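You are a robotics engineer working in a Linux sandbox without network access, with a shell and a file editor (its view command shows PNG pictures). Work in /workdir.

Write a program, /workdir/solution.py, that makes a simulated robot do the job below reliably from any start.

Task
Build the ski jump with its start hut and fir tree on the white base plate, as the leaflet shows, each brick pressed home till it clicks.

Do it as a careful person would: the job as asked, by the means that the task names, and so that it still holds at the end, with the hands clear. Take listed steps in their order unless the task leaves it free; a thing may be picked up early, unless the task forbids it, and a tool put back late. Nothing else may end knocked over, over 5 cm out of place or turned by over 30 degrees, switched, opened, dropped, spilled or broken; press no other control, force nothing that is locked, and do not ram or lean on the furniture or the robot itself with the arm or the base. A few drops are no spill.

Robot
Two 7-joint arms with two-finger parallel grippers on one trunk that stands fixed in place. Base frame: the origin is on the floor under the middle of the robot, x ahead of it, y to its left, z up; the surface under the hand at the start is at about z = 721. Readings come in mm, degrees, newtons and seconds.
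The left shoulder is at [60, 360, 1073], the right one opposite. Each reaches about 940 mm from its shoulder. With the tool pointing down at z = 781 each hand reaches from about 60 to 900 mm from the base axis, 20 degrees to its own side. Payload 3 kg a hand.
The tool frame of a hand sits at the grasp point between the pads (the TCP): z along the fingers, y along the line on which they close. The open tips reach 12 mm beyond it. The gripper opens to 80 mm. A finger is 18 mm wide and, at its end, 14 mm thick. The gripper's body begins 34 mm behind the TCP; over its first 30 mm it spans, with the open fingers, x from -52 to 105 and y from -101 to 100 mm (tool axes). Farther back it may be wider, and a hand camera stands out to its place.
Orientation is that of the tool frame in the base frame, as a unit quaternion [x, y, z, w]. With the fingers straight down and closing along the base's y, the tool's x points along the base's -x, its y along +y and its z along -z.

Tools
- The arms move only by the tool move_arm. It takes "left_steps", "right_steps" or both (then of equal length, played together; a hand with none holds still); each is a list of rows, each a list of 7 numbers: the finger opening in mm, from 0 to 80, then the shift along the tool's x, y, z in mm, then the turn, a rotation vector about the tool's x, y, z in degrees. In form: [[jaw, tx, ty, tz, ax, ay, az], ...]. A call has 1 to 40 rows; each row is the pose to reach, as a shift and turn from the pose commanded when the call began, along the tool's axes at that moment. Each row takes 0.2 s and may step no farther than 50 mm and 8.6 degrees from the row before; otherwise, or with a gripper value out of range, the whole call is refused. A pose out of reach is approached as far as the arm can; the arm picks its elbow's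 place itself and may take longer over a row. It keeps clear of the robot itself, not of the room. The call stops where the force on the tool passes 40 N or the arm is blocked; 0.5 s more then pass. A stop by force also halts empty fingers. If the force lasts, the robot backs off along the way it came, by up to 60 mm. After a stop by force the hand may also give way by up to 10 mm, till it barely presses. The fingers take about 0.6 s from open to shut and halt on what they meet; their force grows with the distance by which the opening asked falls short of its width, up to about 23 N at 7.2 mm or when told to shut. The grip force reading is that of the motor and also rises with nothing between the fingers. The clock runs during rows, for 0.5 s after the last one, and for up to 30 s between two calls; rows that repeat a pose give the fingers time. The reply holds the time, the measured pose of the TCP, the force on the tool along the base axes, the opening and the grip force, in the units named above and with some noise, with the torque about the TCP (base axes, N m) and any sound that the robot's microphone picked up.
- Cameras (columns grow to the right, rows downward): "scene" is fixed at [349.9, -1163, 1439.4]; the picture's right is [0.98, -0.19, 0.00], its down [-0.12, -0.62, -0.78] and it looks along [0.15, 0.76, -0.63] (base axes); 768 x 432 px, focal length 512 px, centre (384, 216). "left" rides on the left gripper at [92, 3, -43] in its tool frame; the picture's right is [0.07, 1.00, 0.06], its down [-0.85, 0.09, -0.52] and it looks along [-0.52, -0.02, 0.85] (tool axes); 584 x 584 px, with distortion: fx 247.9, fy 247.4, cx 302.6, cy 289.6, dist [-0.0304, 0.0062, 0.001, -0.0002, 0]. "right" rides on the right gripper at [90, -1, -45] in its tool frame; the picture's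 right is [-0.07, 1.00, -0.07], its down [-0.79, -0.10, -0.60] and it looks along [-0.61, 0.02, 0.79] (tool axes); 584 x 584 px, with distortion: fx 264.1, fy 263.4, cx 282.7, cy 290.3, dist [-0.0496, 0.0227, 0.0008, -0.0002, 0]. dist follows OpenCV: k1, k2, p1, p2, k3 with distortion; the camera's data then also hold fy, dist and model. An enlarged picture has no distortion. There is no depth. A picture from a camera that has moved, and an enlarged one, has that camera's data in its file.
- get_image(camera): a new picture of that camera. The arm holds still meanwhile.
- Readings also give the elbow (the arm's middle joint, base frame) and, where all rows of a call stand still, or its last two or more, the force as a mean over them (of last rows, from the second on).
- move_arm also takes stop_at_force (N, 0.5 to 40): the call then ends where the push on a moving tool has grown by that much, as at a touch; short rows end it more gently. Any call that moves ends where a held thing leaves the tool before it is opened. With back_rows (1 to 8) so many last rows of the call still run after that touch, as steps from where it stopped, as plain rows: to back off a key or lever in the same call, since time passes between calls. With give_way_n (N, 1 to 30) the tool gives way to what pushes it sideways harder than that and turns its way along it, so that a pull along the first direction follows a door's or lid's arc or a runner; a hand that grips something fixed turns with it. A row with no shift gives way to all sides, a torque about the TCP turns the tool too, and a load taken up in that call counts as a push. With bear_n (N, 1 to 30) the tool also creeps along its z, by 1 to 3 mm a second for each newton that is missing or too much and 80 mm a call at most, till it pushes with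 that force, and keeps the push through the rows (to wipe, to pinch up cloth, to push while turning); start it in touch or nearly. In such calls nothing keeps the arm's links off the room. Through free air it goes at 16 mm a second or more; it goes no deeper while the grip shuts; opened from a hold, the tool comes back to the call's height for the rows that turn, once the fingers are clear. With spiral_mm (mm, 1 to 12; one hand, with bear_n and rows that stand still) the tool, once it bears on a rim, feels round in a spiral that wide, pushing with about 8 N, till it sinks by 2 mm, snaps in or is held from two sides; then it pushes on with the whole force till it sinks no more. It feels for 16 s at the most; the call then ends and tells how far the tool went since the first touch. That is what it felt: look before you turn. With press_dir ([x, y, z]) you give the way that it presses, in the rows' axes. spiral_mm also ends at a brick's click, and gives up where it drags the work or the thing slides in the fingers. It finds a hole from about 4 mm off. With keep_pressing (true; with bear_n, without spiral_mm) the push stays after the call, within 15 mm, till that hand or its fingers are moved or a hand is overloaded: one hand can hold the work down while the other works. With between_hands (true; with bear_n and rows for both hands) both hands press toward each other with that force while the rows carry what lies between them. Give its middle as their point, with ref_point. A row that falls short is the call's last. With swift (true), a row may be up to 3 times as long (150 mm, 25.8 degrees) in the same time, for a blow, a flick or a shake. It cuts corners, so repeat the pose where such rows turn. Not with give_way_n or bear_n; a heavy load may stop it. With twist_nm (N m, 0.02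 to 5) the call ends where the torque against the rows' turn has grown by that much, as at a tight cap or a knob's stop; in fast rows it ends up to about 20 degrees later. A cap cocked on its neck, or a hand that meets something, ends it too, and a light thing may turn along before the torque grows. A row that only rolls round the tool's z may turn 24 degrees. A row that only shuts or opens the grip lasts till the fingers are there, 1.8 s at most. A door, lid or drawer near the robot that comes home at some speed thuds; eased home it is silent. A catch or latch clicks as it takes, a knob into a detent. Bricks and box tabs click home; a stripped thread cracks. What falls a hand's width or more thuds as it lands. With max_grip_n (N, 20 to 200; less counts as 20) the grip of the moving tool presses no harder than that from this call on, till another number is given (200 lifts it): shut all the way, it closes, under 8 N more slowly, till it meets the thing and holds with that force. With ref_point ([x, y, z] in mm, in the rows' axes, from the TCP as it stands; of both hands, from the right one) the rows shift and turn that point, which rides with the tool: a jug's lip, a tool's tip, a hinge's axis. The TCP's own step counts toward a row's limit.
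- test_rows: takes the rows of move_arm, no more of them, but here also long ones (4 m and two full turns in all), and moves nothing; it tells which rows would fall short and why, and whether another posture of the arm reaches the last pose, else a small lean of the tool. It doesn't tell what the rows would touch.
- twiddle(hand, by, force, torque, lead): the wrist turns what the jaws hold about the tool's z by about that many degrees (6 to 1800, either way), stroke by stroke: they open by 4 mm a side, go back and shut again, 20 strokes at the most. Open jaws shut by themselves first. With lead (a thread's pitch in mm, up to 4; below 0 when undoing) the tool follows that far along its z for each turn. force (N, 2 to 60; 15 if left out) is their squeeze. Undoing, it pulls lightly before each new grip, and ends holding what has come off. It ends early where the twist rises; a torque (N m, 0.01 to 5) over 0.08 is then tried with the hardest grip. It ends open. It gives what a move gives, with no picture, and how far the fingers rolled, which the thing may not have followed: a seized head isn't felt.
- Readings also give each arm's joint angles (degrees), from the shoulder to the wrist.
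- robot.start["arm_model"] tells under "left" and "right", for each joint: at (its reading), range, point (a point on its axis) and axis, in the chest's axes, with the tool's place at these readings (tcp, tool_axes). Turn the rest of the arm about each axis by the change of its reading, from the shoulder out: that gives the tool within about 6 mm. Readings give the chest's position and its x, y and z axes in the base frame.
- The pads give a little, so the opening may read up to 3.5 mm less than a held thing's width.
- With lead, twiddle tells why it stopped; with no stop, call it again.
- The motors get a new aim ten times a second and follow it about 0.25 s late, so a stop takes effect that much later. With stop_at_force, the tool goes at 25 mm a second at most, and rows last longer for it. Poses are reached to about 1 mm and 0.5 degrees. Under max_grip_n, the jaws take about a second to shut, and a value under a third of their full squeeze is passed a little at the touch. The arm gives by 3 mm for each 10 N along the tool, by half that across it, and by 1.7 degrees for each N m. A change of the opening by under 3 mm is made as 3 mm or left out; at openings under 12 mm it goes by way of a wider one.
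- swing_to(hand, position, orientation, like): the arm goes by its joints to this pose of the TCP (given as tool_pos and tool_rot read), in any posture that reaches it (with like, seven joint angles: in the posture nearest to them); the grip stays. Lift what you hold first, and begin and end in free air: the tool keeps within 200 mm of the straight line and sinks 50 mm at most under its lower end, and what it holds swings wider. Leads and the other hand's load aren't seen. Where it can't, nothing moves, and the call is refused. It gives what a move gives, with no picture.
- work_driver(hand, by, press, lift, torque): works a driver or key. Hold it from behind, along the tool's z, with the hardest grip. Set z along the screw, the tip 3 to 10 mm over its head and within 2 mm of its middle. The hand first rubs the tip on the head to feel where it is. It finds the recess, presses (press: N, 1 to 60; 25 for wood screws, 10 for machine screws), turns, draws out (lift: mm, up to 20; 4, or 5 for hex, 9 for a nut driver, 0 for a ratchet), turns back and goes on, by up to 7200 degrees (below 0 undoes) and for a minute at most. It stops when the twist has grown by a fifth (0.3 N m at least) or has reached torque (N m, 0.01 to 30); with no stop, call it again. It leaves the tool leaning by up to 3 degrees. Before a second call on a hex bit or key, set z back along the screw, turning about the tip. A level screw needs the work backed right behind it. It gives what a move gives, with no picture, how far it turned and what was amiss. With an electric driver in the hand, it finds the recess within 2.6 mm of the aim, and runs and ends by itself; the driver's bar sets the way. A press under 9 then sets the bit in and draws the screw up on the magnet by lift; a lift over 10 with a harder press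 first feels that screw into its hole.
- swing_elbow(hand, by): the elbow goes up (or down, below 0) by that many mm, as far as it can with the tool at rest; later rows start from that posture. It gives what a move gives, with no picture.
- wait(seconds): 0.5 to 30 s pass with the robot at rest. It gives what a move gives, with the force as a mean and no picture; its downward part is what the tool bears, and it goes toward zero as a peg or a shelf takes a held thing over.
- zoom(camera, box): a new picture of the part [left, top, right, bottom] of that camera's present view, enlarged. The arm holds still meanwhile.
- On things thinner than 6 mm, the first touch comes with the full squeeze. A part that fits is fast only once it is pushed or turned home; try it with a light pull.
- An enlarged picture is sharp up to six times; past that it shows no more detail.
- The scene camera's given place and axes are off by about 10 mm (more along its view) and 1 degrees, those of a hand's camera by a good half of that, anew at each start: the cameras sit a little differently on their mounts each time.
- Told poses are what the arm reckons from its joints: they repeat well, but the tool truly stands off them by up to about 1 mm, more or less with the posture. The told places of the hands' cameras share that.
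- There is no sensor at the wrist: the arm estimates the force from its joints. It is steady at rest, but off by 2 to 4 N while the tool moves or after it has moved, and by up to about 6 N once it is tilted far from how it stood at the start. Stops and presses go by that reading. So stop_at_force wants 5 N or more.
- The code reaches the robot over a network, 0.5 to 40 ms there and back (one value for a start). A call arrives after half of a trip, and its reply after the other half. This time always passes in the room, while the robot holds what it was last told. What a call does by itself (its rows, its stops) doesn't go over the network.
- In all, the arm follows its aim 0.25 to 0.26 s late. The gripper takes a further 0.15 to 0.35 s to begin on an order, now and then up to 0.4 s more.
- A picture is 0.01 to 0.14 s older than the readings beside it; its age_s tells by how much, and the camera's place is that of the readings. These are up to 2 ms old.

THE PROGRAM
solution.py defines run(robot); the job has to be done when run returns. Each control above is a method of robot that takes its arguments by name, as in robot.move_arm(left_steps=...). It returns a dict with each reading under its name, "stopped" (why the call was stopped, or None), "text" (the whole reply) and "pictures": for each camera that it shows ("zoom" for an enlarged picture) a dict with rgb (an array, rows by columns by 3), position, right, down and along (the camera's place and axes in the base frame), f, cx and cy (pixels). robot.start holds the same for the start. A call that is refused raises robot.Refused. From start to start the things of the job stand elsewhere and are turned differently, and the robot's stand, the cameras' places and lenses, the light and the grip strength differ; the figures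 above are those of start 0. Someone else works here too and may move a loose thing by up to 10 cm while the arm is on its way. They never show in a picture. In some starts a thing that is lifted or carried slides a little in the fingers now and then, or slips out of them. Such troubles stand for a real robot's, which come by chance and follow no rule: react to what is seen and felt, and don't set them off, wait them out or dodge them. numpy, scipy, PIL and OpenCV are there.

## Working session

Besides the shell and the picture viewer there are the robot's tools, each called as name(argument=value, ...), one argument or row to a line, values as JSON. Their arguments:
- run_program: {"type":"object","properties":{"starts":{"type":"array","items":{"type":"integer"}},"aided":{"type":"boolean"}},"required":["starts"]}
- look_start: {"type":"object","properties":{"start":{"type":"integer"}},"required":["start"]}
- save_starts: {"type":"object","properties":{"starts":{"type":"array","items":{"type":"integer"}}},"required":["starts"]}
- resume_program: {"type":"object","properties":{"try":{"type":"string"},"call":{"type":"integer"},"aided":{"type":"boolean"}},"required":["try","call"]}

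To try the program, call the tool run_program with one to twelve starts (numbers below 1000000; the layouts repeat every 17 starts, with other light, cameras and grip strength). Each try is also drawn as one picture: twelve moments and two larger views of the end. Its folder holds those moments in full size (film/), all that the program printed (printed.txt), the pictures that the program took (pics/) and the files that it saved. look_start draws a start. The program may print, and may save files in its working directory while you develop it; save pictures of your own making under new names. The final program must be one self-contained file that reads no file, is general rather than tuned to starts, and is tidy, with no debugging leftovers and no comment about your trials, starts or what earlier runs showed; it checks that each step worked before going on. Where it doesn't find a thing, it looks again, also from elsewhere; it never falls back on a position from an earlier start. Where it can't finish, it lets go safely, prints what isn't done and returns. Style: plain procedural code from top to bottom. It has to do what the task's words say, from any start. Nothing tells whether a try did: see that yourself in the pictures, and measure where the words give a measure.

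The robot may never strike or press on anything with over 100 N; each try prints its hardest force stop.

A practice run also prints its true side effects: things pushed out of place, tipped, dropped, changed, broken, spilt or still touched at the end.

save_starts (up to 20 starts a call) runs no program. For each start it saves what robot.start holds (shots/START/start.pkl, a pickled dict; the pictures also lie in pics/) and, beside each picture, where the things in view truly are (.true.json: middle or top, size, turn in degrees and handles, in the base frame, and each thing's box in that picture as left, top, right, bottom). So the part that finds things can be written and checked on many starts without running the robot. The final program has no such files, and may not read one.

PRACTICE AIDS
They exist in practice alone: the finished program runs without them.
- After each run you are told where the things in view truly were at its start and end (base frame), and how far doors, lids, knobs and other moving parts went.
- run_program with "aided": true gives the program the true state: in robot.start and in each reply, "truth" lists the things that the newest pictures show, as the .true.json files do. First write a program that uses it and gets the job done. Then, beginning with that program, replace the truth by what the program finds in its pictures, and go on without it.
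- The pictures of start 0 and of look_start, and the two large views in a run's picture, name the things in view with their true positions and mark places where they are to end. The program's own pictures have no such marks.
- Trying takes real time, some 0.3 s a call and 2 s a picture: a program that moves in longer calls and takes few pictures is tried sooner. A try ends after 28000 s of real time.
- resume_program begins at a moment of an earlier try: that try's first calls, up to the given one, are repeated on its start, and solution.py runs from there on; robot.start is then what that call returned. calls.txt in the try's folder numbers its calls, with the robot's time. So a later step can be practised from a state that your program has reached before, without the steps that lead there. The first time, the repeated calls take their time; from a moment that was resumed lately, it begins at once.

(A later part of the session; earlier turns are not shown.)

View /workdir/runs/002_start0/pics/002_zoom.png

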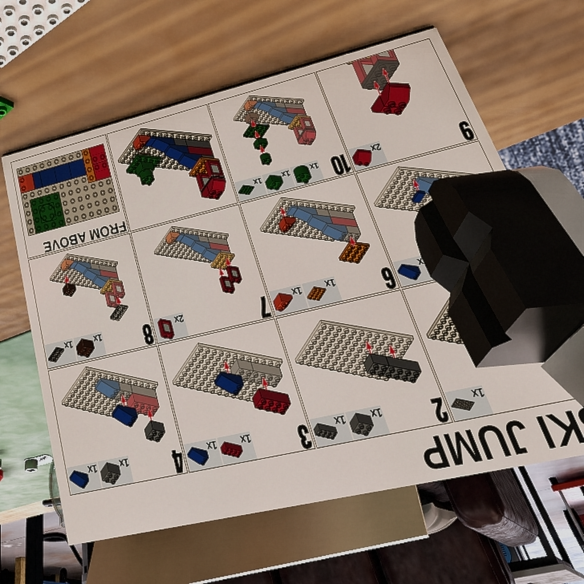

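View /workdir/runs/002_start0/pics/003_zoom.png

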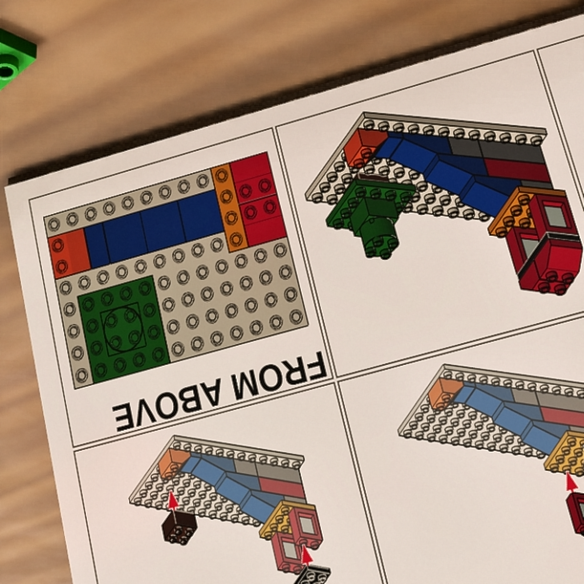

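View /workdir/runs/002_start0/film.png

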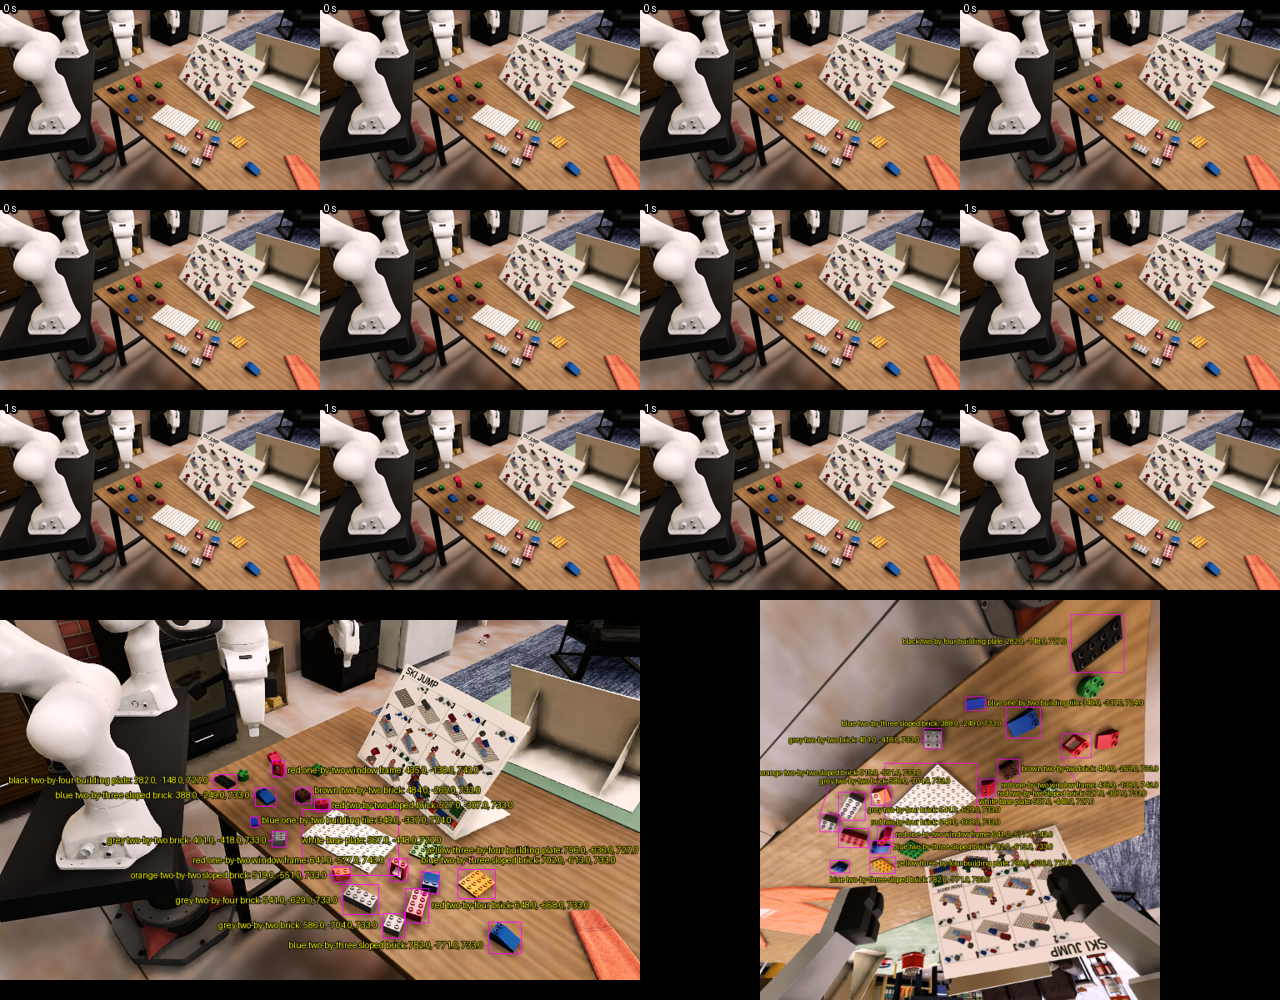

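View /workdir/pics/m1.png

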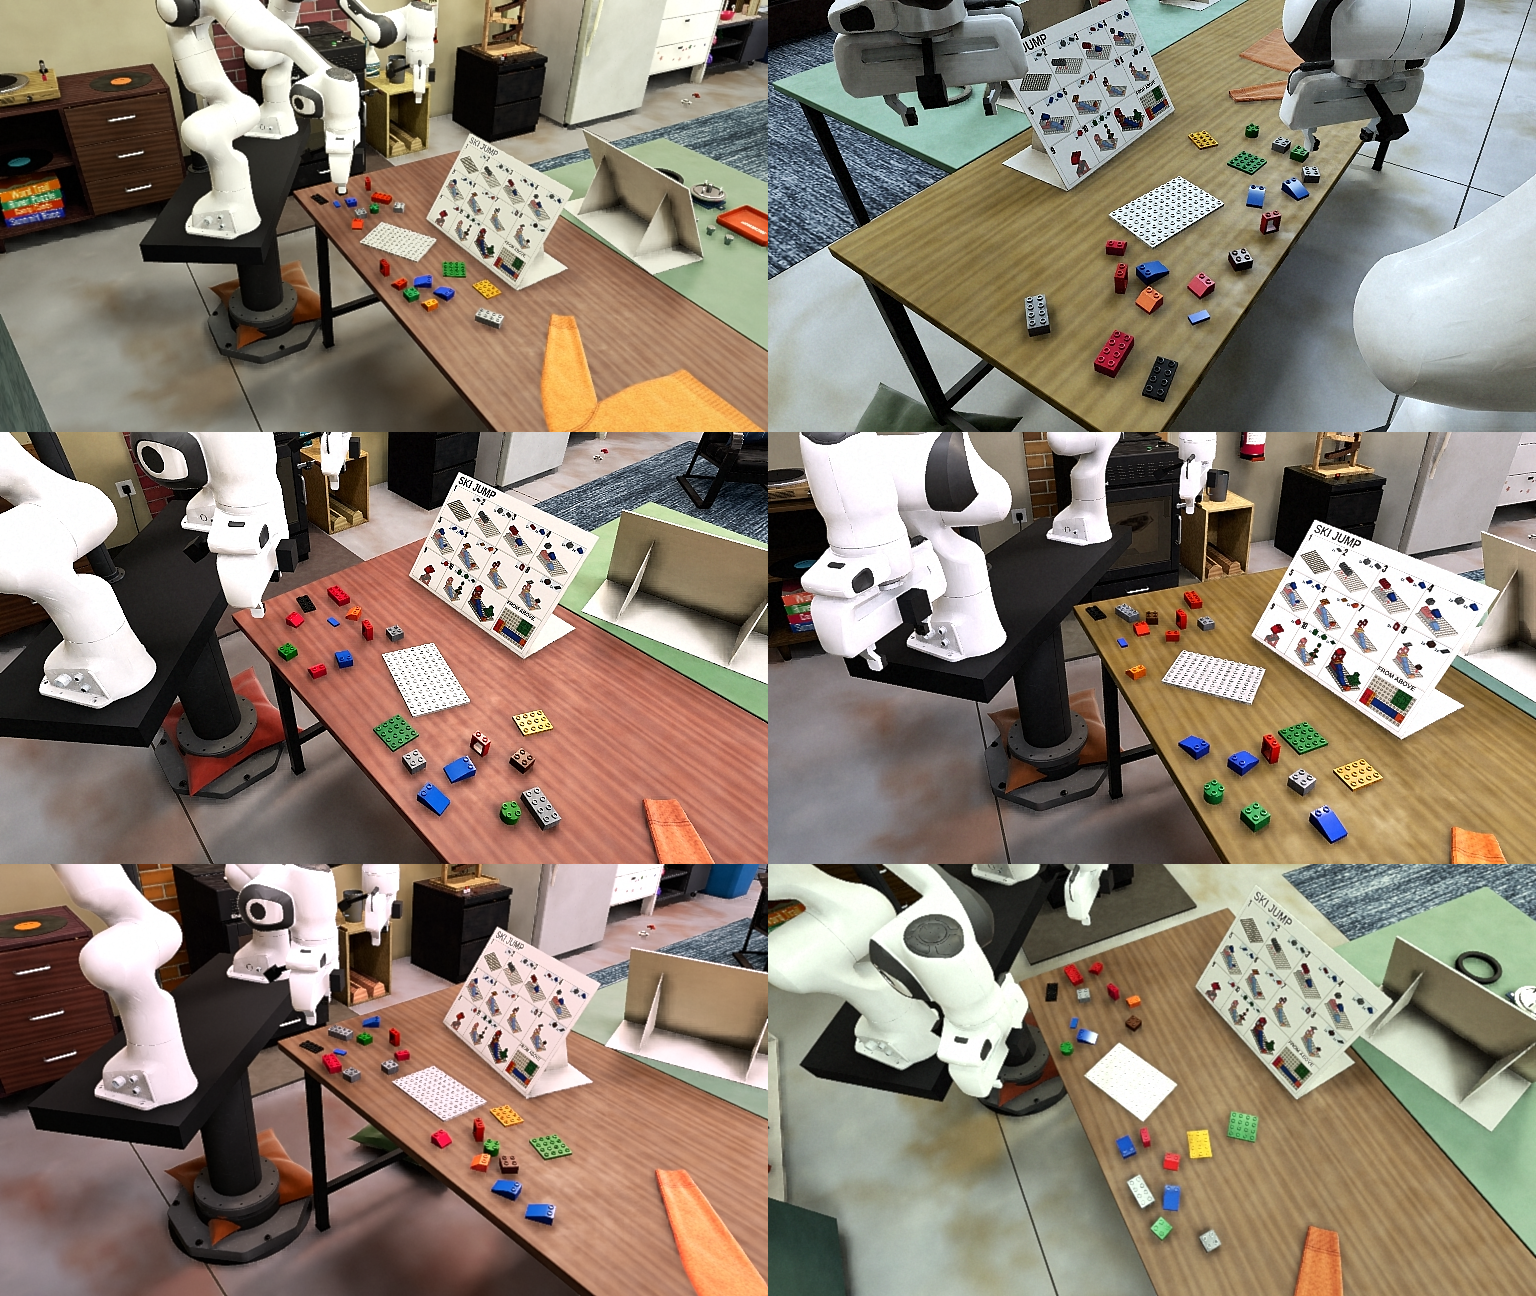

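View /workdir/pics/m2.png

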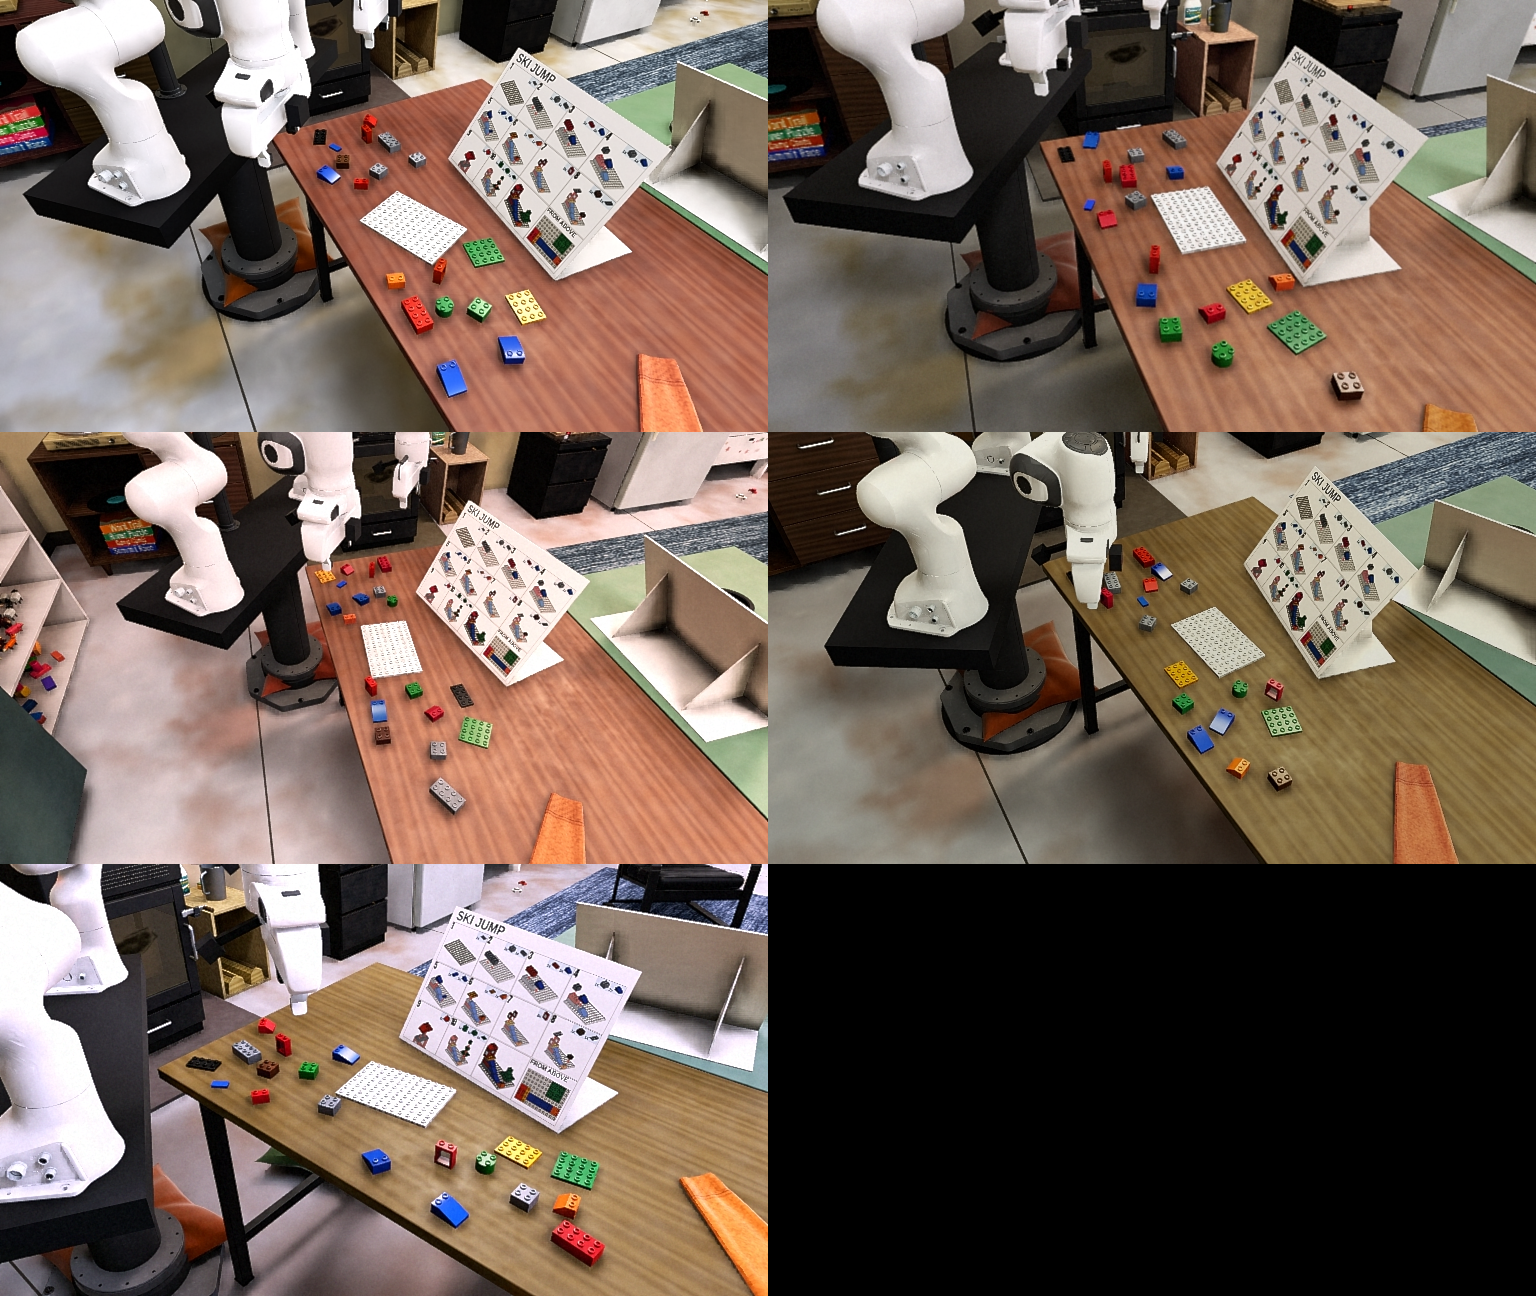

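```bash
cd /workdir; cat > solution.py <<'E'
import numpy as np, pickle
def run(robot):
    P=[]
    for y in range(80,300,62):
        for x in (462,562,625):
            P.append(robot.zoom(camera='scene',box=[x,y,x+128,y+72])['pictures']['zoom'])
    pickle.dump(P,open('leaf.pkl','wb'))
E
```

```text
(no output)
```

run_program(
  starts=[9],
  aided=true,
)

```text
start 9: the program ran to its end; ended at 0 s after 12 calls; force stops 0; side effects: none; picture: runs/003_start9/film.png
truly, at the start (base frame, mm): white base plate middle [620.0, -327.0, 732.0], turned 173.0 degrees; grey two-by-four brick middle [356.0, -126.0, 738.0], turned 144.0 degrees; grey two-by-two brick middle [560.0, -122.0, 738.0], turned 131.0 degrees; blue two-by-three sloped brick middle [857.0, -664.0, 738.0], turned -46.0 degrees; red two-by-four brick middle [501.0, -5.0, 738.0], turned 121.0 degrees; blue two-by-three sloped brick middle [626.0, -555.0, 738.0], turned 145.0 degrees; grey two-by-two brick middle [814.0, -590.0, 738.0], turned 146.0 degrees; blue two-by-three sloped brick middle [716.0, -568.0, 738.0], turned 60.0 degrees; blue one-by-two building tile middle [388.0, -256.0, 730.0], turned -51.0 degrees; orange two-by-two sloped brick middle [456.0, -365.0, 738.0], turned 144.0 degrees; yellow three-by-four building plate middle [904.0, -541.0, 732.0], turned 40.0 degrees; red one-by-two window frame middle [758.0, -537.0, 748.0], turned -54.0 degrees; red one-by-two window frame middle [500.0, -135.0, 748.0], turned 127.0 degrees; black two-by-four building plate middle [273.0, -136.0, 732.0], turned -44.0 degrees; brown two-by-two brick middle [424.0, -132.0, 738.0], turned -74.0 degrees; red two-by-two sloped brick middle [493.0, -196.0, 738.0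], turned 108.0 degrees
truly, at the end (base frame, mm): white base plate middle [620.0, -327.0, 732.0], turned 173.0 degrees; grey two-by-four brick middle [356.0, -126.0, 738.0], turned 144.0 degrees; grey two-by-two brick middle [560.0, -122.0, 738.0], turned 131.0 degrees; blue two-by-three sloped brick middle [857.0, -664.0, 738.0], turned -46.0 degrees; red two-by-four brick middle [501.0, -5.0, 738.0], turned 121.0 degrees; blue two-by-three sloped brick middle [626.0, -555.0, 738.0], turned 145.0 degrees; grey two-by-two brick middle [814.0, -590.0, 738.0], turned 146.0 degrees; blue two-by-three sloped brick middle [716.0, -568.0, 738.0], turned 60.0 degrees; blue one-by-two building tile middle [388.0, -256.0, 730.0], turned -51.0 degrees; orange two-by-two sloped brick middle [456.0, -365.0, 738.0], turned 144.0 degrees; yellow three-by-four building plate middle [904.0, -541.0, 732.0], turned 40.0 degrees; red one-by-two window frame middle [758.0, -537.0, 748.0], turned -54.0 degrees; red one-by-two window frame middle [500.0, -135.0, 748.0], turned 127.0 degrees; black two-by-four building plate middle [273.0, -136.0, 732.0], turned -44.0 degrees; brown two-by-two brick middle [424.0, -132.0, 738.0], turned -74.0 degrees; red two-by-two sloped brick middle [493.0, -196.0, 738.0], turned 108.0 degrees
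```

```bash
cd /workdir; cat > rect.py <<'E'
import pickle,numpy as np,cv2
P=pickle.load(open('runs/003_start9/leaf.pkl','rb'))
S=pickle.load(open('shots/9/start.pkl','rb'))['pictures']['scene']
c=np.float32([(545,88),(744,160),(633,303),(470,222)])
W,H=1700,1400
Hm=cv2.getPerspectiveTransform(np.float32([(0,0),(W,0),(W,H),(0,H)]),c)
out=np.zeros((H,W,3),np.uint8)
for p in P:
    k=p['f']/S['f']
    A=np.array([[k,0,p['cx']-k*S['cx']],[0,k,p['cy']-k*S['cy']],[0,0,1]])
    M=A@Hm
    w=cv2.warpPerspective(p['rgb'],M,(W,H),flags=cv2.WARP_INVERSE_MAP|cv2.INTER_CUBIC)
    m=cv2.warpPerspective(np.ones(p['rgb'].shape[:2],np.uint8),M,(W,H),flags=cv2.WARP_INVERSE_MAP|cv2.INTER_NEAREST)
    m=cv2.erode(m,np.ones((9,9)))>0
    out[m]=w[m]
out=(255*(out/255.)**0.7).astype(np.uint8)
cv2.imwrite('pics/leaf.png',out[...,::-1])
E
python3 rect.py
```

```text
(no output)
```

View /workdir/pics/leaf.png

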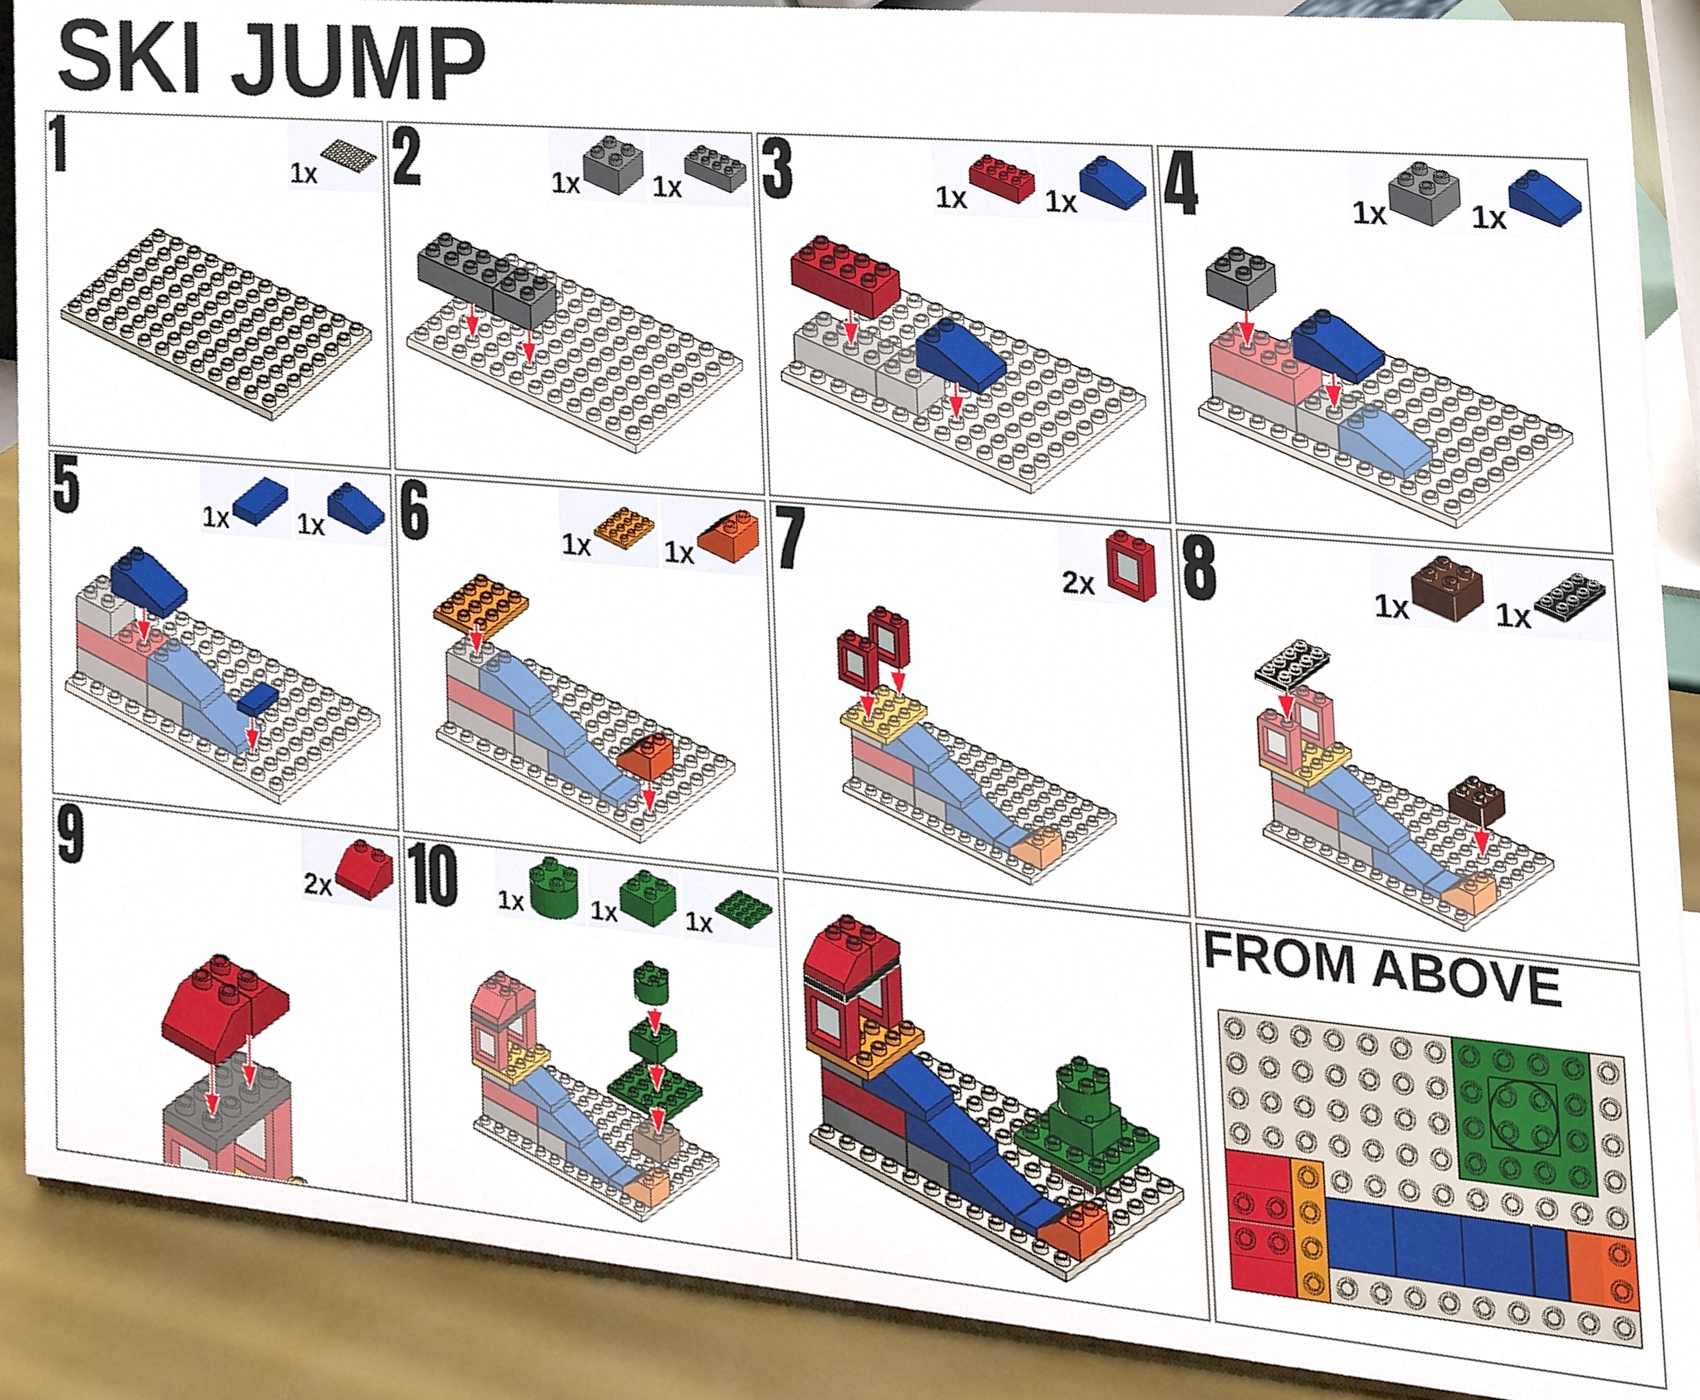

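save_starts(
  starts=[17,18,19,20,21,22,23,24,25,26,27,28,29,30,31,32,33,35,52,69],
)

```text
shots/17: start.pkl, pics/000_scene.true.json, pics/000_right.true.json, pics/000_left.true.json
shots/18: start.pkl, pics/000_scene.true.json, pics/000_right.true.json, pics/000_left.true.json
shots/19: start.pkl, pics/000_scene.true.json, pics/000_right.true.json, pics/000_left.true.json
shots/20: start.pkl, pics/000_scene.true.json, pics/000_right.true.json, pics/000_left.true.json
shots/21: start.pkl, pics/000_scene.true.json, pics/000_right.true.json, pics/000_left.true.json
shots/22: start.pkl, pics/000_scene.true.json, pics/000_right.true.json, pics/000_left.true.json
shots/23: start.pkl, pics/000_scene.true.json, pics/000_right.true.json, pics/000_left.true.json
shots/24: start.pkl, pics/000_scene.true.json, pics/000_right.true.json, pics/000_left.true.json
shots/25: start.pkl, pics/000_scene.true.json, pics/000_right.true.json, pics/000_left.true.json
shots/26: start.pkl, pics/000_scene.true.json, pics/000_right.true.json, pics/000_left.true.json
shots/27: start.pkl, pics/000_scene.true.json, pics/000_right.true.json, pics/000_left.true.json
shots/28: start.pkl, pics/000_scene.true.json, pics/000_right.true.json, pics/000_left.true.json
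shots/29: start.pkl, pics/000_scene.true.json, pics/000_right.true.json, pics/000_left.true.json
shots/30: start.pkl, pics/000_scene.true.json, pics/000_right.true.json, pics/000_left.true.json
shots/31: start.pkl, pics/000_scene.true.json, pics/000_right.true.json, pics/000_left.true.json
shots/32: start.pkl, pics/000_scene.true.json, pics/000_right.true.json, pics/000_left.true.json
shots/33: start.pkl, pics/000_scene.true.json, pics/000_right.true.json, pics/000_left.true.json
shots/35: start.pkl, pics/000_scene.true.json, pics/000_right.true.json, pics/000_left.true.json
shots/52: start.pkl, pics/000_scene.true.json, pics/000_right.true.json, pics/000_left.true.json
shots/69: start.pkl, pics/000_scene.true.json, pics/000_right.true.json, pics/000_left.true.json
```

```bash
cd /workdir; cat > truth.py <<'E'
import json,glob,pickle,sys,os,numpy as np
def truth(s):
    seen={}
    for f in glob.glob(f'shots/{s}/pics/*.true.json'):
        for t in json.load(open(f))['things']:
            seen[(t['name'],tuple(t.get('centre',t.get('top',[]))))]=t
    return list(seen.values())
if __name__=='__main__':
  names={}
  for s in sorted(map(int,os.listdir('shots')),key=lambda s:(s%17,s)):
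    T=truth(s)
    for t in T: names.setdefault((t['name'],tuple(t['size']),t['tilt']),0); names[(t['name'],tuple(t['size']),t['tilt'])]+=1
    p=[t for t in T if 'base' in t['name']][0]
    D=sorted([(round(np.hypot(t['centre'][0]-60,t['centre'][1]+360)),t['name'][:14]) for t in T if '-by-' in t['name']])
    print(s,len(T),p['centre'],p['yaw'],D[0][0],D[-3:])
  for k,v in names.items(): print(k,v)
E
python3 truth.py
```

```text
0 16 [567.0, -448.0, 727.0] 130.0 290 [(690, 'blue two-by-th'), (786, 'yellow three-b'), (831, 'blue two-by-th')]
17 16 [567.0, -448.0, 727.0] 130.0 290 [(690, 'blue two-by-th'), (786, 'yellow three-b'), (831, 'blue two-by-th')]
1 16 [625.0, -280.0, 730.0] 139.0 349 [(766, 'blue two-by-th'), (792, 'orange two-by-'), (874, 'yellow three-b')]
18 16 [625.0, -280.0, 730.0] 139.0 349 [(766, 'blue two-by-th'), (792, 'orange two-by-'), (874, 'yellow three-b')]
35 16 [625.0, -280.0, 730.0] 139.0 349 [(766, 'blue two-by-th'), (792, 'orange two-by-'), (874, 'yellow three-b')]
52 16 [625.0, -280.0, 730.0] 139.0 349 [(766, 'blue two-by-th'), (792, 'orange two-by-'), (874, 'yellow three-b')]
69 16 [625.0, -280.0, 730.0] 139.0 349 [(766, 'blue two-by-th'), (792, 'orange two-by-'), (874, 'yellow three-b')]
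2 16 [615.0, -395.0, 726.0] 116.0 354 [(693, 'yellow three-b'), (708, 'grey two-by-tw'), (847, 'grey two-by-fo')]
19 16 [615.0, -395.0, 726.0] 116.0 354 [(693, 'yellow three-b'), (708, 'grey two-by-tw'), (847, 'grey two-by-fo')]
3 16 [656.0, -310.0, 723.0] 138.0 374 [(714, 'blue two-by-th'), (780, 'yellow three-b'), (856, 'grey two-by-tw')]
20 16 [656.0, -310.0, 723.0] 138.0 374 [(714, 'blue two-by-th'), (780, 'yellow three-b'), (856, 'grey two-by-tw')]
4 16 [667.0, -317.0, 727.0] 133.0 318 [(729, 'black two-by-f'), (729, 'grey two-by-tw'), (807, 'grey two-by-fo')]
21 16 [667.0, -317.0, 727.0] 133.0 318 [(729, 'black two-by-f'), (729, 'grey two-by-tw'), (807, 'grey two-by-fo')]
5 16 [622.0, -431.0, 729.0] 121.0 296 [(679, 'black two-by-f'), (689, 'orange two-by-'), (806, 'grey two-by-fo')]
22 16 [622.0, -431.0, 729.0] 121.0 296 [(679, 'black two-by-f'), (689, 'orange two-by-'), (806, 'grey two-by-fo')]
6 16 [563.0, -424.0, 729.0] 152.0 294 [(698, 'blue two-by-th'), (795, 'yellow three-b'), (840, 'grey two-by-fo')]
23 16 [563.0, -424.0, 729.0] 152.0 294 [(698, 'blue two-by-th'), (795, 'yellow three-b'), (840, 'grey two-by-fo')]
7 16 [678.0, -286.0, 724.0] 116.0 325 [(686, 'grey two-by-tw'), (803, 'grey two-by-tw'), (850, 'yellow three-b')]
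24 16 [678.0, -286.0, 724.0] 116.0 325 [(686, 'grey two-by-tw'), (803, 'grey two-by-tw'), (850, 'yellow three-b')]
8 16 [709.0, -298.0, 733.0] 113.0 418 [(843, 'brown two-by-t'), (867, 'yellow three-b'), (879, 'grey two-by-fo')]
25 16 [709.0, -298.0, 733.0] 113.0 418 [(843, 'brown two-by-t'), (867, 'yellow three-b'), (879, 'grey two-by-fo')]
9 16 [620.0, -327.0, 732.0] 173.0 309 [(788, 'grey two-by-tw'), (853, 'blue two-by-th'), (863, 'yellow three-b')]
26 16 [620.0, -327.0, 732.0] 173.0 309 [(788, 'grey two-by-tw'), (853, 'blue two-by-th'), (863, 'yellow three-b')]
10 16 [677.0, -219.0, 723.0] 136.0 390 [(791, 'brown two-by-t'), (800, 'blue two-by-th'), (871, 'blue two-by-th')]
27 16 [677.0, -219.0, 723.0] 136.0 390 [(791, 'brown two-by-t'), (800, 'blue two-by-th'), (871, 'blue two-by-th')]
11 16 [622.0, -359.0, 721.0] 152.0 365 [(763, 'blue two-by-th'), (765, 'yellow three-b'), (872, 'grey two-by-tw')]
28 16 [622.0, -359.0, 721.0] 152.0 365 [(763, 'blue two-by-th'), (765, 'yellow three-b'), (872, 'grey two-by-tw')]
12 16 [655.0, -306.0, 720.0] 157.0 391 [(790, 'blue two-by-th'), (847, 'blue two-by-th'), (848, 'yellow three-b')]
29 16 [655.0, -306.0, 720.0] 157.0 391 [(790, 'blue two-by-th'), (847, 'blue two-by-th'), (848, 'yellow three-b')]
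13 16 [609.0, -373.0, 720.0] 117.0 287 [(693, 'yellow three-b'), (731, 'orange two-by-'), (878, 'brown two-by-t')]
30 16 [609.0, -373.0, 720.0] 117.0 287 [(693, 'yellow three-b'), (731, 'orange two-by-'), (878, 'brown two-by-t')]
14 16 [599.0, -369.0, 728.0] 121.0 325 [(758, 'black two-by-f'), (784, 'grey two-by-tw'), (856, 'grey two-by-fo')]
31 16 [599.0, -369.0, 728.0] 121.0 325 [(758, 'black two-by-f'), (784, 'grey two-by-tw'), (856, 'grey two-by-fo')]
15 16 [666.0, -414.0, 715.0] 123.0 304 [(744, 'orange two-by-'), (747, 'red one-by-two'), (820, 'brown two-by-t')]
32 16 [666.0, -414.0, 715.0] 123.0 304 [(744, 'orange two-by-'), (747, 'red one-by-two'), (820, 'brown two-by-t')]
16 16 [615.0, -345.0, 735.0] 130.0 282 [(722, 'yellow three-b'), (775, 'orange two-by-'), (784, 'red two-by-fou')]
33 16 [615.0, -345.0, 735.0] 130.0 282 [(722, 'yellow three-b'), (775, 'orange two-by-'), (784, 'red two-by-fou')]
('white base plate', (192.0, 128.0, 11.0), 0) 37
('grey two-by-four brick', (64.0, 32.0, 23.0), 0) 37
('grey two-by-two brick', (32.0, 32.0, 23.0), 0) 74
('blue two-by-three sloped brick', (48.0, 32.0, 23.0), 0) 111
('red two-by-four brick', (64.0, 32.0, 23.0), 0) 37
('blue one-by-two building tile', (32.0, 16.0, 6.0), 0) 37
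('orange two-by-two sloped brick', (32.0, 32.0, 23.0), 0) 37
('yellow three-by-four building plate', (64.0, 48.0, 11.0), 0) 37
('red one-by-two window frame', (32.0, 16.0, 43.0), 0) 74
('black two-by-four building plate', (64.0, 32.0, 11.0), 0) 37
('brown two-by-two brick', (32.0, 32.0, 23.0), 0) 37
('red two-by-two sloped brick', (32.0, 32.0, 23.0), 0) 37
```

```bash
cd /workdir; mkdir -p dev; cat > dev/base0.py <<'E'
import numpy as np, pickle, cv2, time
from scipy.spatial.transform import Rotation as Rot
ST={}
def pose(p,R):
    T=np.eye(4); T[:3,:3]=R; T[:3,3]=p; return T
def down(psi,tilt=0):
    return Rot.from_euler('z',psi,degrees=True).as_matrix()@np.diag([-1.,1,-1])@Rot.from_euler('y',tilt,degrees=True).as_matrix()
def tool(r,h='right'):
    return pose(r[h+'_tool_pos'],Rot.from_quat(r[h+'_tool_rot']).as_matrix())
def rows_to(T0,Ts,jaw,step=45,ang=8):
    rows=[];A=T0
    for B in Ts:
        rv=Rot.from_matrix(A[:3,:3].T@B[:3,:3]).as_rotvec()
        n=int(max(1,np.ceil(np.linalg.norm(B[:3,3]-A[:3,3])/step),np.ceil(np.degrees(np.linalg.norm(rv))/ang)))
        for k in range(1,n+1):
            C=pose(A[:3,3]+(B[:3,3]-A[:3,3])*k/n,A[:3,:3]@Rot.from_rotvec(rv*k/n).as_matrix())
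            D=np.linalg.inv(T0)@C
            rows.append([float(jaw)]+D[:3,3].tolist()+Rot.from_matrix(D[:3,:3]).as_rotvec(degrees=True).tolist())
        A=B
    return rows
def brief(r,h='right'):
    extra=[l for l in r['text'].split('\n') if not l.startswith(('left','right','clock','chest'))]
    T=tool(r,h)
    e=Rot.from_matrix(T[:3,:3]@np.diag([-1.,1,-1])).as_euler('ZYX',degrees=True).round(2)
    return f"t={r['clock']} p={r[h+'_tool_pos']} e={e} F={r[h+'_wrist_force']} M={r[h+'_torque']} o={r[h+'_opening']} g={r[h+'_grasp_force']} {extra}"
def go(robot,Ts,jaw=80,h='right',step=45,ang=8,hold=0,**kw):
    if not isinstance(Ts,list): Ts=[Ts]
    rows=rows_to(tool(ST['r'],h),Ts,jaw,step,ang)
    rows+= [rows[-1]]*hold
    r=robot.move_arm(**{h+'_steps':rows},**kw); ST['r']=r
    print('go',Ts[-1][:3,3].round(1),brief(r,h))
    return r
def proj(p,X):
    X=np.atleast_2d(X)-p['position']
    x=X@p['right']/(X@p['along']); y=X@p['down']/(X@p['along'])
    if 'dist' in p:
        k1,k2,p1,p2,k3=p['dist']; r2=x*x+y*y; s=1+k1*r2+k2*r2*r2
        x,y=x*s+2*p1*x*y+p2*(r2+2*x*x),y*s+p1*(r2+2*y*y)+2*p2*x*y
    return np.c_[p['f']*x+p['cx'],p.get('fy',p['f'])*y+p['cy']]
def campose(p): return pose(p['position'],np.c_[p['right'],p['down'],p['along']])
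PICS=[]
def shot(robot,c,rad,tag):
    p0=dict(ST['p0'])
    C=tool(ST['r'])@ST['mount']
    p0.update(position=C[:3,3],right=C[:3,0],down=C[:3,1],along=C[:3,2])
    if c is None:
        r=robot.get_image(camera='right'); p=r['pictures']['right']
    else:
        uv=proj(p0,np.array(c)+np.array([[a,b,d] for a in(-1,1) for b in (-1,1) for d in(-1,1)])*rad)
        m=(uv.min(0)+uv.max(0))/2; s=min(max((uv.max(0)-uv.min(0)).max()/2,49),292)
        m=np.clip(m,s,584-s)
        r=robot.zoom(camera='right',box=[float(v) for v in (m[0]-s,m[1]-s,m[0]+s,m[1]+s)]); p=r['pictures']['zoom']
    ST['r']=r
    p=dict(p); p['tag']=tag; p['r']={k:v for k,v in r.items() if k not in('pictures','text')}
    PICS.append(p); return p
def init(robot):
    ST['r']=robot.start
    if 'right' not in robot.start['pictures']: ST['r']=robot.get_image(camera='right')
    ST['p0']=ST['r']['pictures']['right']
    ST['mount']=np.linalg.inv(tool(ST['r']))@campose(ST['p0'])
E
cat > dev/e1.py <<'E'
def run(robot):
    init(robot)
    TR=robot.start['truth']
    go(robot,pose([400,330,1050],down(0)),h='left')
    for tilt in (0,-20,-30,-40,-50):
        T0=tool(ST['r'])
        Ts=[pose([60+d,-360,735],down(0,tilt)) for d in range(760,900,5)]
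        rows=rows_to(T0,Ts,80,4000,360)
        r=robot.test_rows(right_steps=rows)
        print(tilt,r['text'][:700], [k for k in r])
    pl=TR[0]; c=np.array(pl['centre'])
    for psi,h in ((0,200),(-60,110),(40,110),(130,110),(130,50)):
        T=pose(c+[0,0,h],down(psi))
        go(robot,T); go(robot,T); 
        shot(robot,None,0,'plate')
        shot(robot,c,np.array([90,90,0]),'platez')
    go(robot,pose(c+[0,0,120],down(40)))
    for t in TR[1:]:
        c=np.array(t['centre'])
        T=pose(c+[0,0,90],down(40)); T[:3,3]-=T[:3,0]*(-0)
        d=np.hypot(T[0,3]-60,T[1,3]+360)
        if d>760: T[:2,3]=[60,-360]+(T[:2,3]-[60,-360])*760/d
        go(robot,T)
        shot(robot,c,np.array([35,35,15]),t['name'])
    pickle.dump((robot.start,PICS),open('d.pkl','wb'))
E
cat dev/base0.py dev/e1.py > solution.py
```

```text
(no output)
```

run_program(
  starts=[0],
  aided=true,
)

```text
start 0: the program crashed; ended at 5 s after 9 calls; force stops 0; side effects: none; picture: runs/005_start0/film.png
truly, at the start (base frame, mm): white base plate middle [567.0, -448.0, 727.0], turned 130.0 degrees; grey two-by-four brick middle [541.0, -629.0, 733.0], turned 136.0 degrees; grey two-by-two brick middle [401.0, -418.0, 733.0], turned 82.0 degrees; blue two-by-three sloped brick middle [388.0, -249.0, 733.0], turned -58.0 degrees; red two-by-four brick middle [648.0, -668.0, 733.0], turned -125.0 degrees; blue two-by-three sloped brick middle [702.0, -613.0, 733.0], turned 59.0 degrees; grey two-by-two brick middle [586.0, -704.0, 733.0], turned 142.0 degrees; blue two-by-three sloped brick middle [782.0, -771.0, 733.0], turned -55.0 degrees; blue one-by-two building tile middle [349.0, -337.0, 724.0], turned -86.0 degrees; orange two-by-two sloped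 brick middle [519.0, -551.0, 733.0], turned 93.0 degrees; yellow three-by-four building plate middle [796.0, -636.0, 727.0], turned 25.0 degrees; red one-by-two window frame middle [641.0, -577.0, 743.0], turned -51.0 degrees; red one-by-two window frame middle [435.0, -138.0, 743.0], turned 139.0 degrees; black two-by-four building plate middle [282.0, -148.0, 727.0], turned -54.0 degrees; brown two-by-two brick middle [484.0, -265.0, 733.0], turned -61.0 degrees; red two-by-two sloped brick middle [527.0, -307.0, 733.0], turned 92.0 degrees
truly, at the end (base frame, mm): white base plate middle [567.0, -448.0, 727.0], turned 130.0 degrees; grey two-by-four brick middle [541.0, -629.0, 733.0], turned 136.0 degrees; grey two-by-two brick middle [401.0, -418.0, 733.0], turned 82.0 degrees; blue two-by-three sloped brick middle [388.0, -249.0, 733.0], turned -58.0 degrees; red two-by-four brick middle [648.0, -668.0, 733.0], turned -125.0 degrees; blue two-by-three sloped brick middle [702.0, -613.0, 733.0], turned 59.0 degrees; grey two-by-two brick middle [586.0, -704.0, 733.0], turned 142.0 degrees; blue two-by-three sloped brick middle [782.0, -771.0, 733.0], turned -55.0 degrees; blue one-by-two building tile middle [349.0, -337.0, 724.0], turned -86.0 degrees; orange two-by-two sloped brick middle [519.0, -551.0, 733.0], turned 93.0 degrees; yellow three-by-four building plate middle [796.0, -636.0, 727.0], turned 25.0 degrees; red one-by-two window frame middle [641.0, -577.0, 743.0], turned -51.0 degrees; red one-by-two window frame middle [435.0, -138.0, 743.0], turned 139.0 degrees; black two-by-four building plate middle [282.0, -148.0, 727.0], turned -54.0 degrees; brown two-by-two brick middle [484.0, -265.0, 733.0], turned -61.0 degrees; red two-by-two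 sloped brick middle [527.0, -307.0, 733.0], turned 92.0 degrees
go [ 400.  330. 1050.] t=2.7 p=[400.1, 329.9, 1049.4] e=[ 0.11 -0.11 -0.11] F=[-0.2, 0.8, 0.2] M=[-0.18, 0.03, 0.13] o=80.0 g=0.1 []
0 right hand would fall short: row 9, 10, 11, 12, 13, 14, 15, 16, 17, 18, 19, 20, 21, 22, 23, 24, 25, 26, 27, 28 (row 9: the arm is stretched; short by 5.0 mm and 0.0 degrees; no clear posture reaches the last pose from here) ['stopped', 'text', 'right hand would fall short', 'truth', 'pictures']
-20 right hand would fall short: row 20, 21, 22, 23, 24, 25, 26, 27, 28 (row 20: the arm is stretched; short by 3.0 mm and 0.0 degrees; no clear posture reaches the last pose from here) ['stopped', 'text', 'right hand would fall short', 'truth', 'pictures']
-30 right hand would fall short: row 24, 25, 26, 27, 28 (row 24: the arm is stretched; short by 5.0 mm and 0.0 degrees; no clear posture reaches the last pose from here) ['stopped', 'text', 'right hand would fall short', 'truth', 'pictures']
-40 right hand would fall short: row 26, 27, 28 (row 26: the arm is stretched; short by 5.0 mm and 0.0 degrees; no clear posture reaches the last pose from here) ['stopped', 'text', 'right hand would fall short', 'truth', 'pictures']
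-50 right hand would fall short: row 26, 27, 28 (row 26: joint 2 at its end (1 is at the shoulder); short by 4.0 mm and 0.0 degrees; no clear posture reaches the last pose from here) ['stopped', 'text', 'right hand would fall short', 'truth', 'pictures']
go [ 567. -448.  927.] t=4.5 p=[566.3, -448.3, 926.7] e=[0.   0.23 0.11] F=[-0.9, -0.2, 0.6] M=[0.02, -0.12, 0.1] o=80.0 g=0.0 []
go [ 567. -448.  927.] t=5.2 p=[567.9, -447.5, 926.8] e=[0. 0. 0.] F=[-1.4, -0.3, -0.4] M=[-0.07, -0.2, 0.03] o=80.0 g=0.0 []
Traceback (most recent call last):
  File "solution.py", line 76, in run
    shot(robot,c,np.array([90,90,0]),'platez')
    ~~~~^^^^^^^^^^^^^^^^^^^^^^^^^^^^^^^^^^^^^^
  File "solution.py", line 44, in shot
    C=tool(ST['r'])@ST['mount']
      ~~~~^^^^^^^^^
  File "solution.py", line 9, in tool
    return pose(r[h+'_tool_pos'],Rot.from_quat(r[h+'_tool_rot']).as_matrix())
                ~^^^^^^^^^^^^^^^
KeyError: 'right_tool_pos'
```

```bash
cd /workdir; cat runs/004_start0/printed.txt | cut -c1-900
```

```text
cat: runs/004_start0/printed.txt: No such file or directory
```

```bash
cd /workdir; python3 - <<'E'
s=open('dev/base0.py').read()
s=s.replace("""    rows=rows_to(tool(ST['r'],h),Ts,jaw,step,ang)""","""    rows=rows_to(ST[h],Ts,jaw,step,ang)""")
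s=s.replace("""    print('go',""","""    ST[h]=Ts[-1].copy() if not (r['stopped'] or 'bear_n' in kw) else tool(r,h)
    print('go',""")
s=s.replace("""    ST['r']=r
    p=dict(p); p['tag']=tag; p['r']={k:v for k,v in r.items() if k not in('pictures','text')}""","""    p=dict(p); p['tag']=tag; p['r']={k:v for k,v in ST['r'].items() if k not in('pictures','text')}; p['truth']=r.get('truth'); p['cmd']=ST['right'].copy()""")
s=s.replace("""    if 'right' not in robot.start['pictures']: ST['r']=robot.get_image(camera='right')
    ST['p0']=ST['r']['pictures']['right']""","""    ST['left']=tool(ST['r'],'left'); ST['right']=tool(ST['r'])
    ST['p0']=(robot.start if 'right' in robot.start['pictures'] else robot.get_image(camera='right'))['pictures']['right']""")
open('dev/base0.py','w').write(s)
s=open('dev/e1.py').read()
s=s.replace("for tilt in (0,-20,-30,-40,-50):","for tilt in ():")
open('dev/e1.py','w').write(s)
E
cat dev/base0.py dev/e1.py > solution.py
```

```text
(no output)
```

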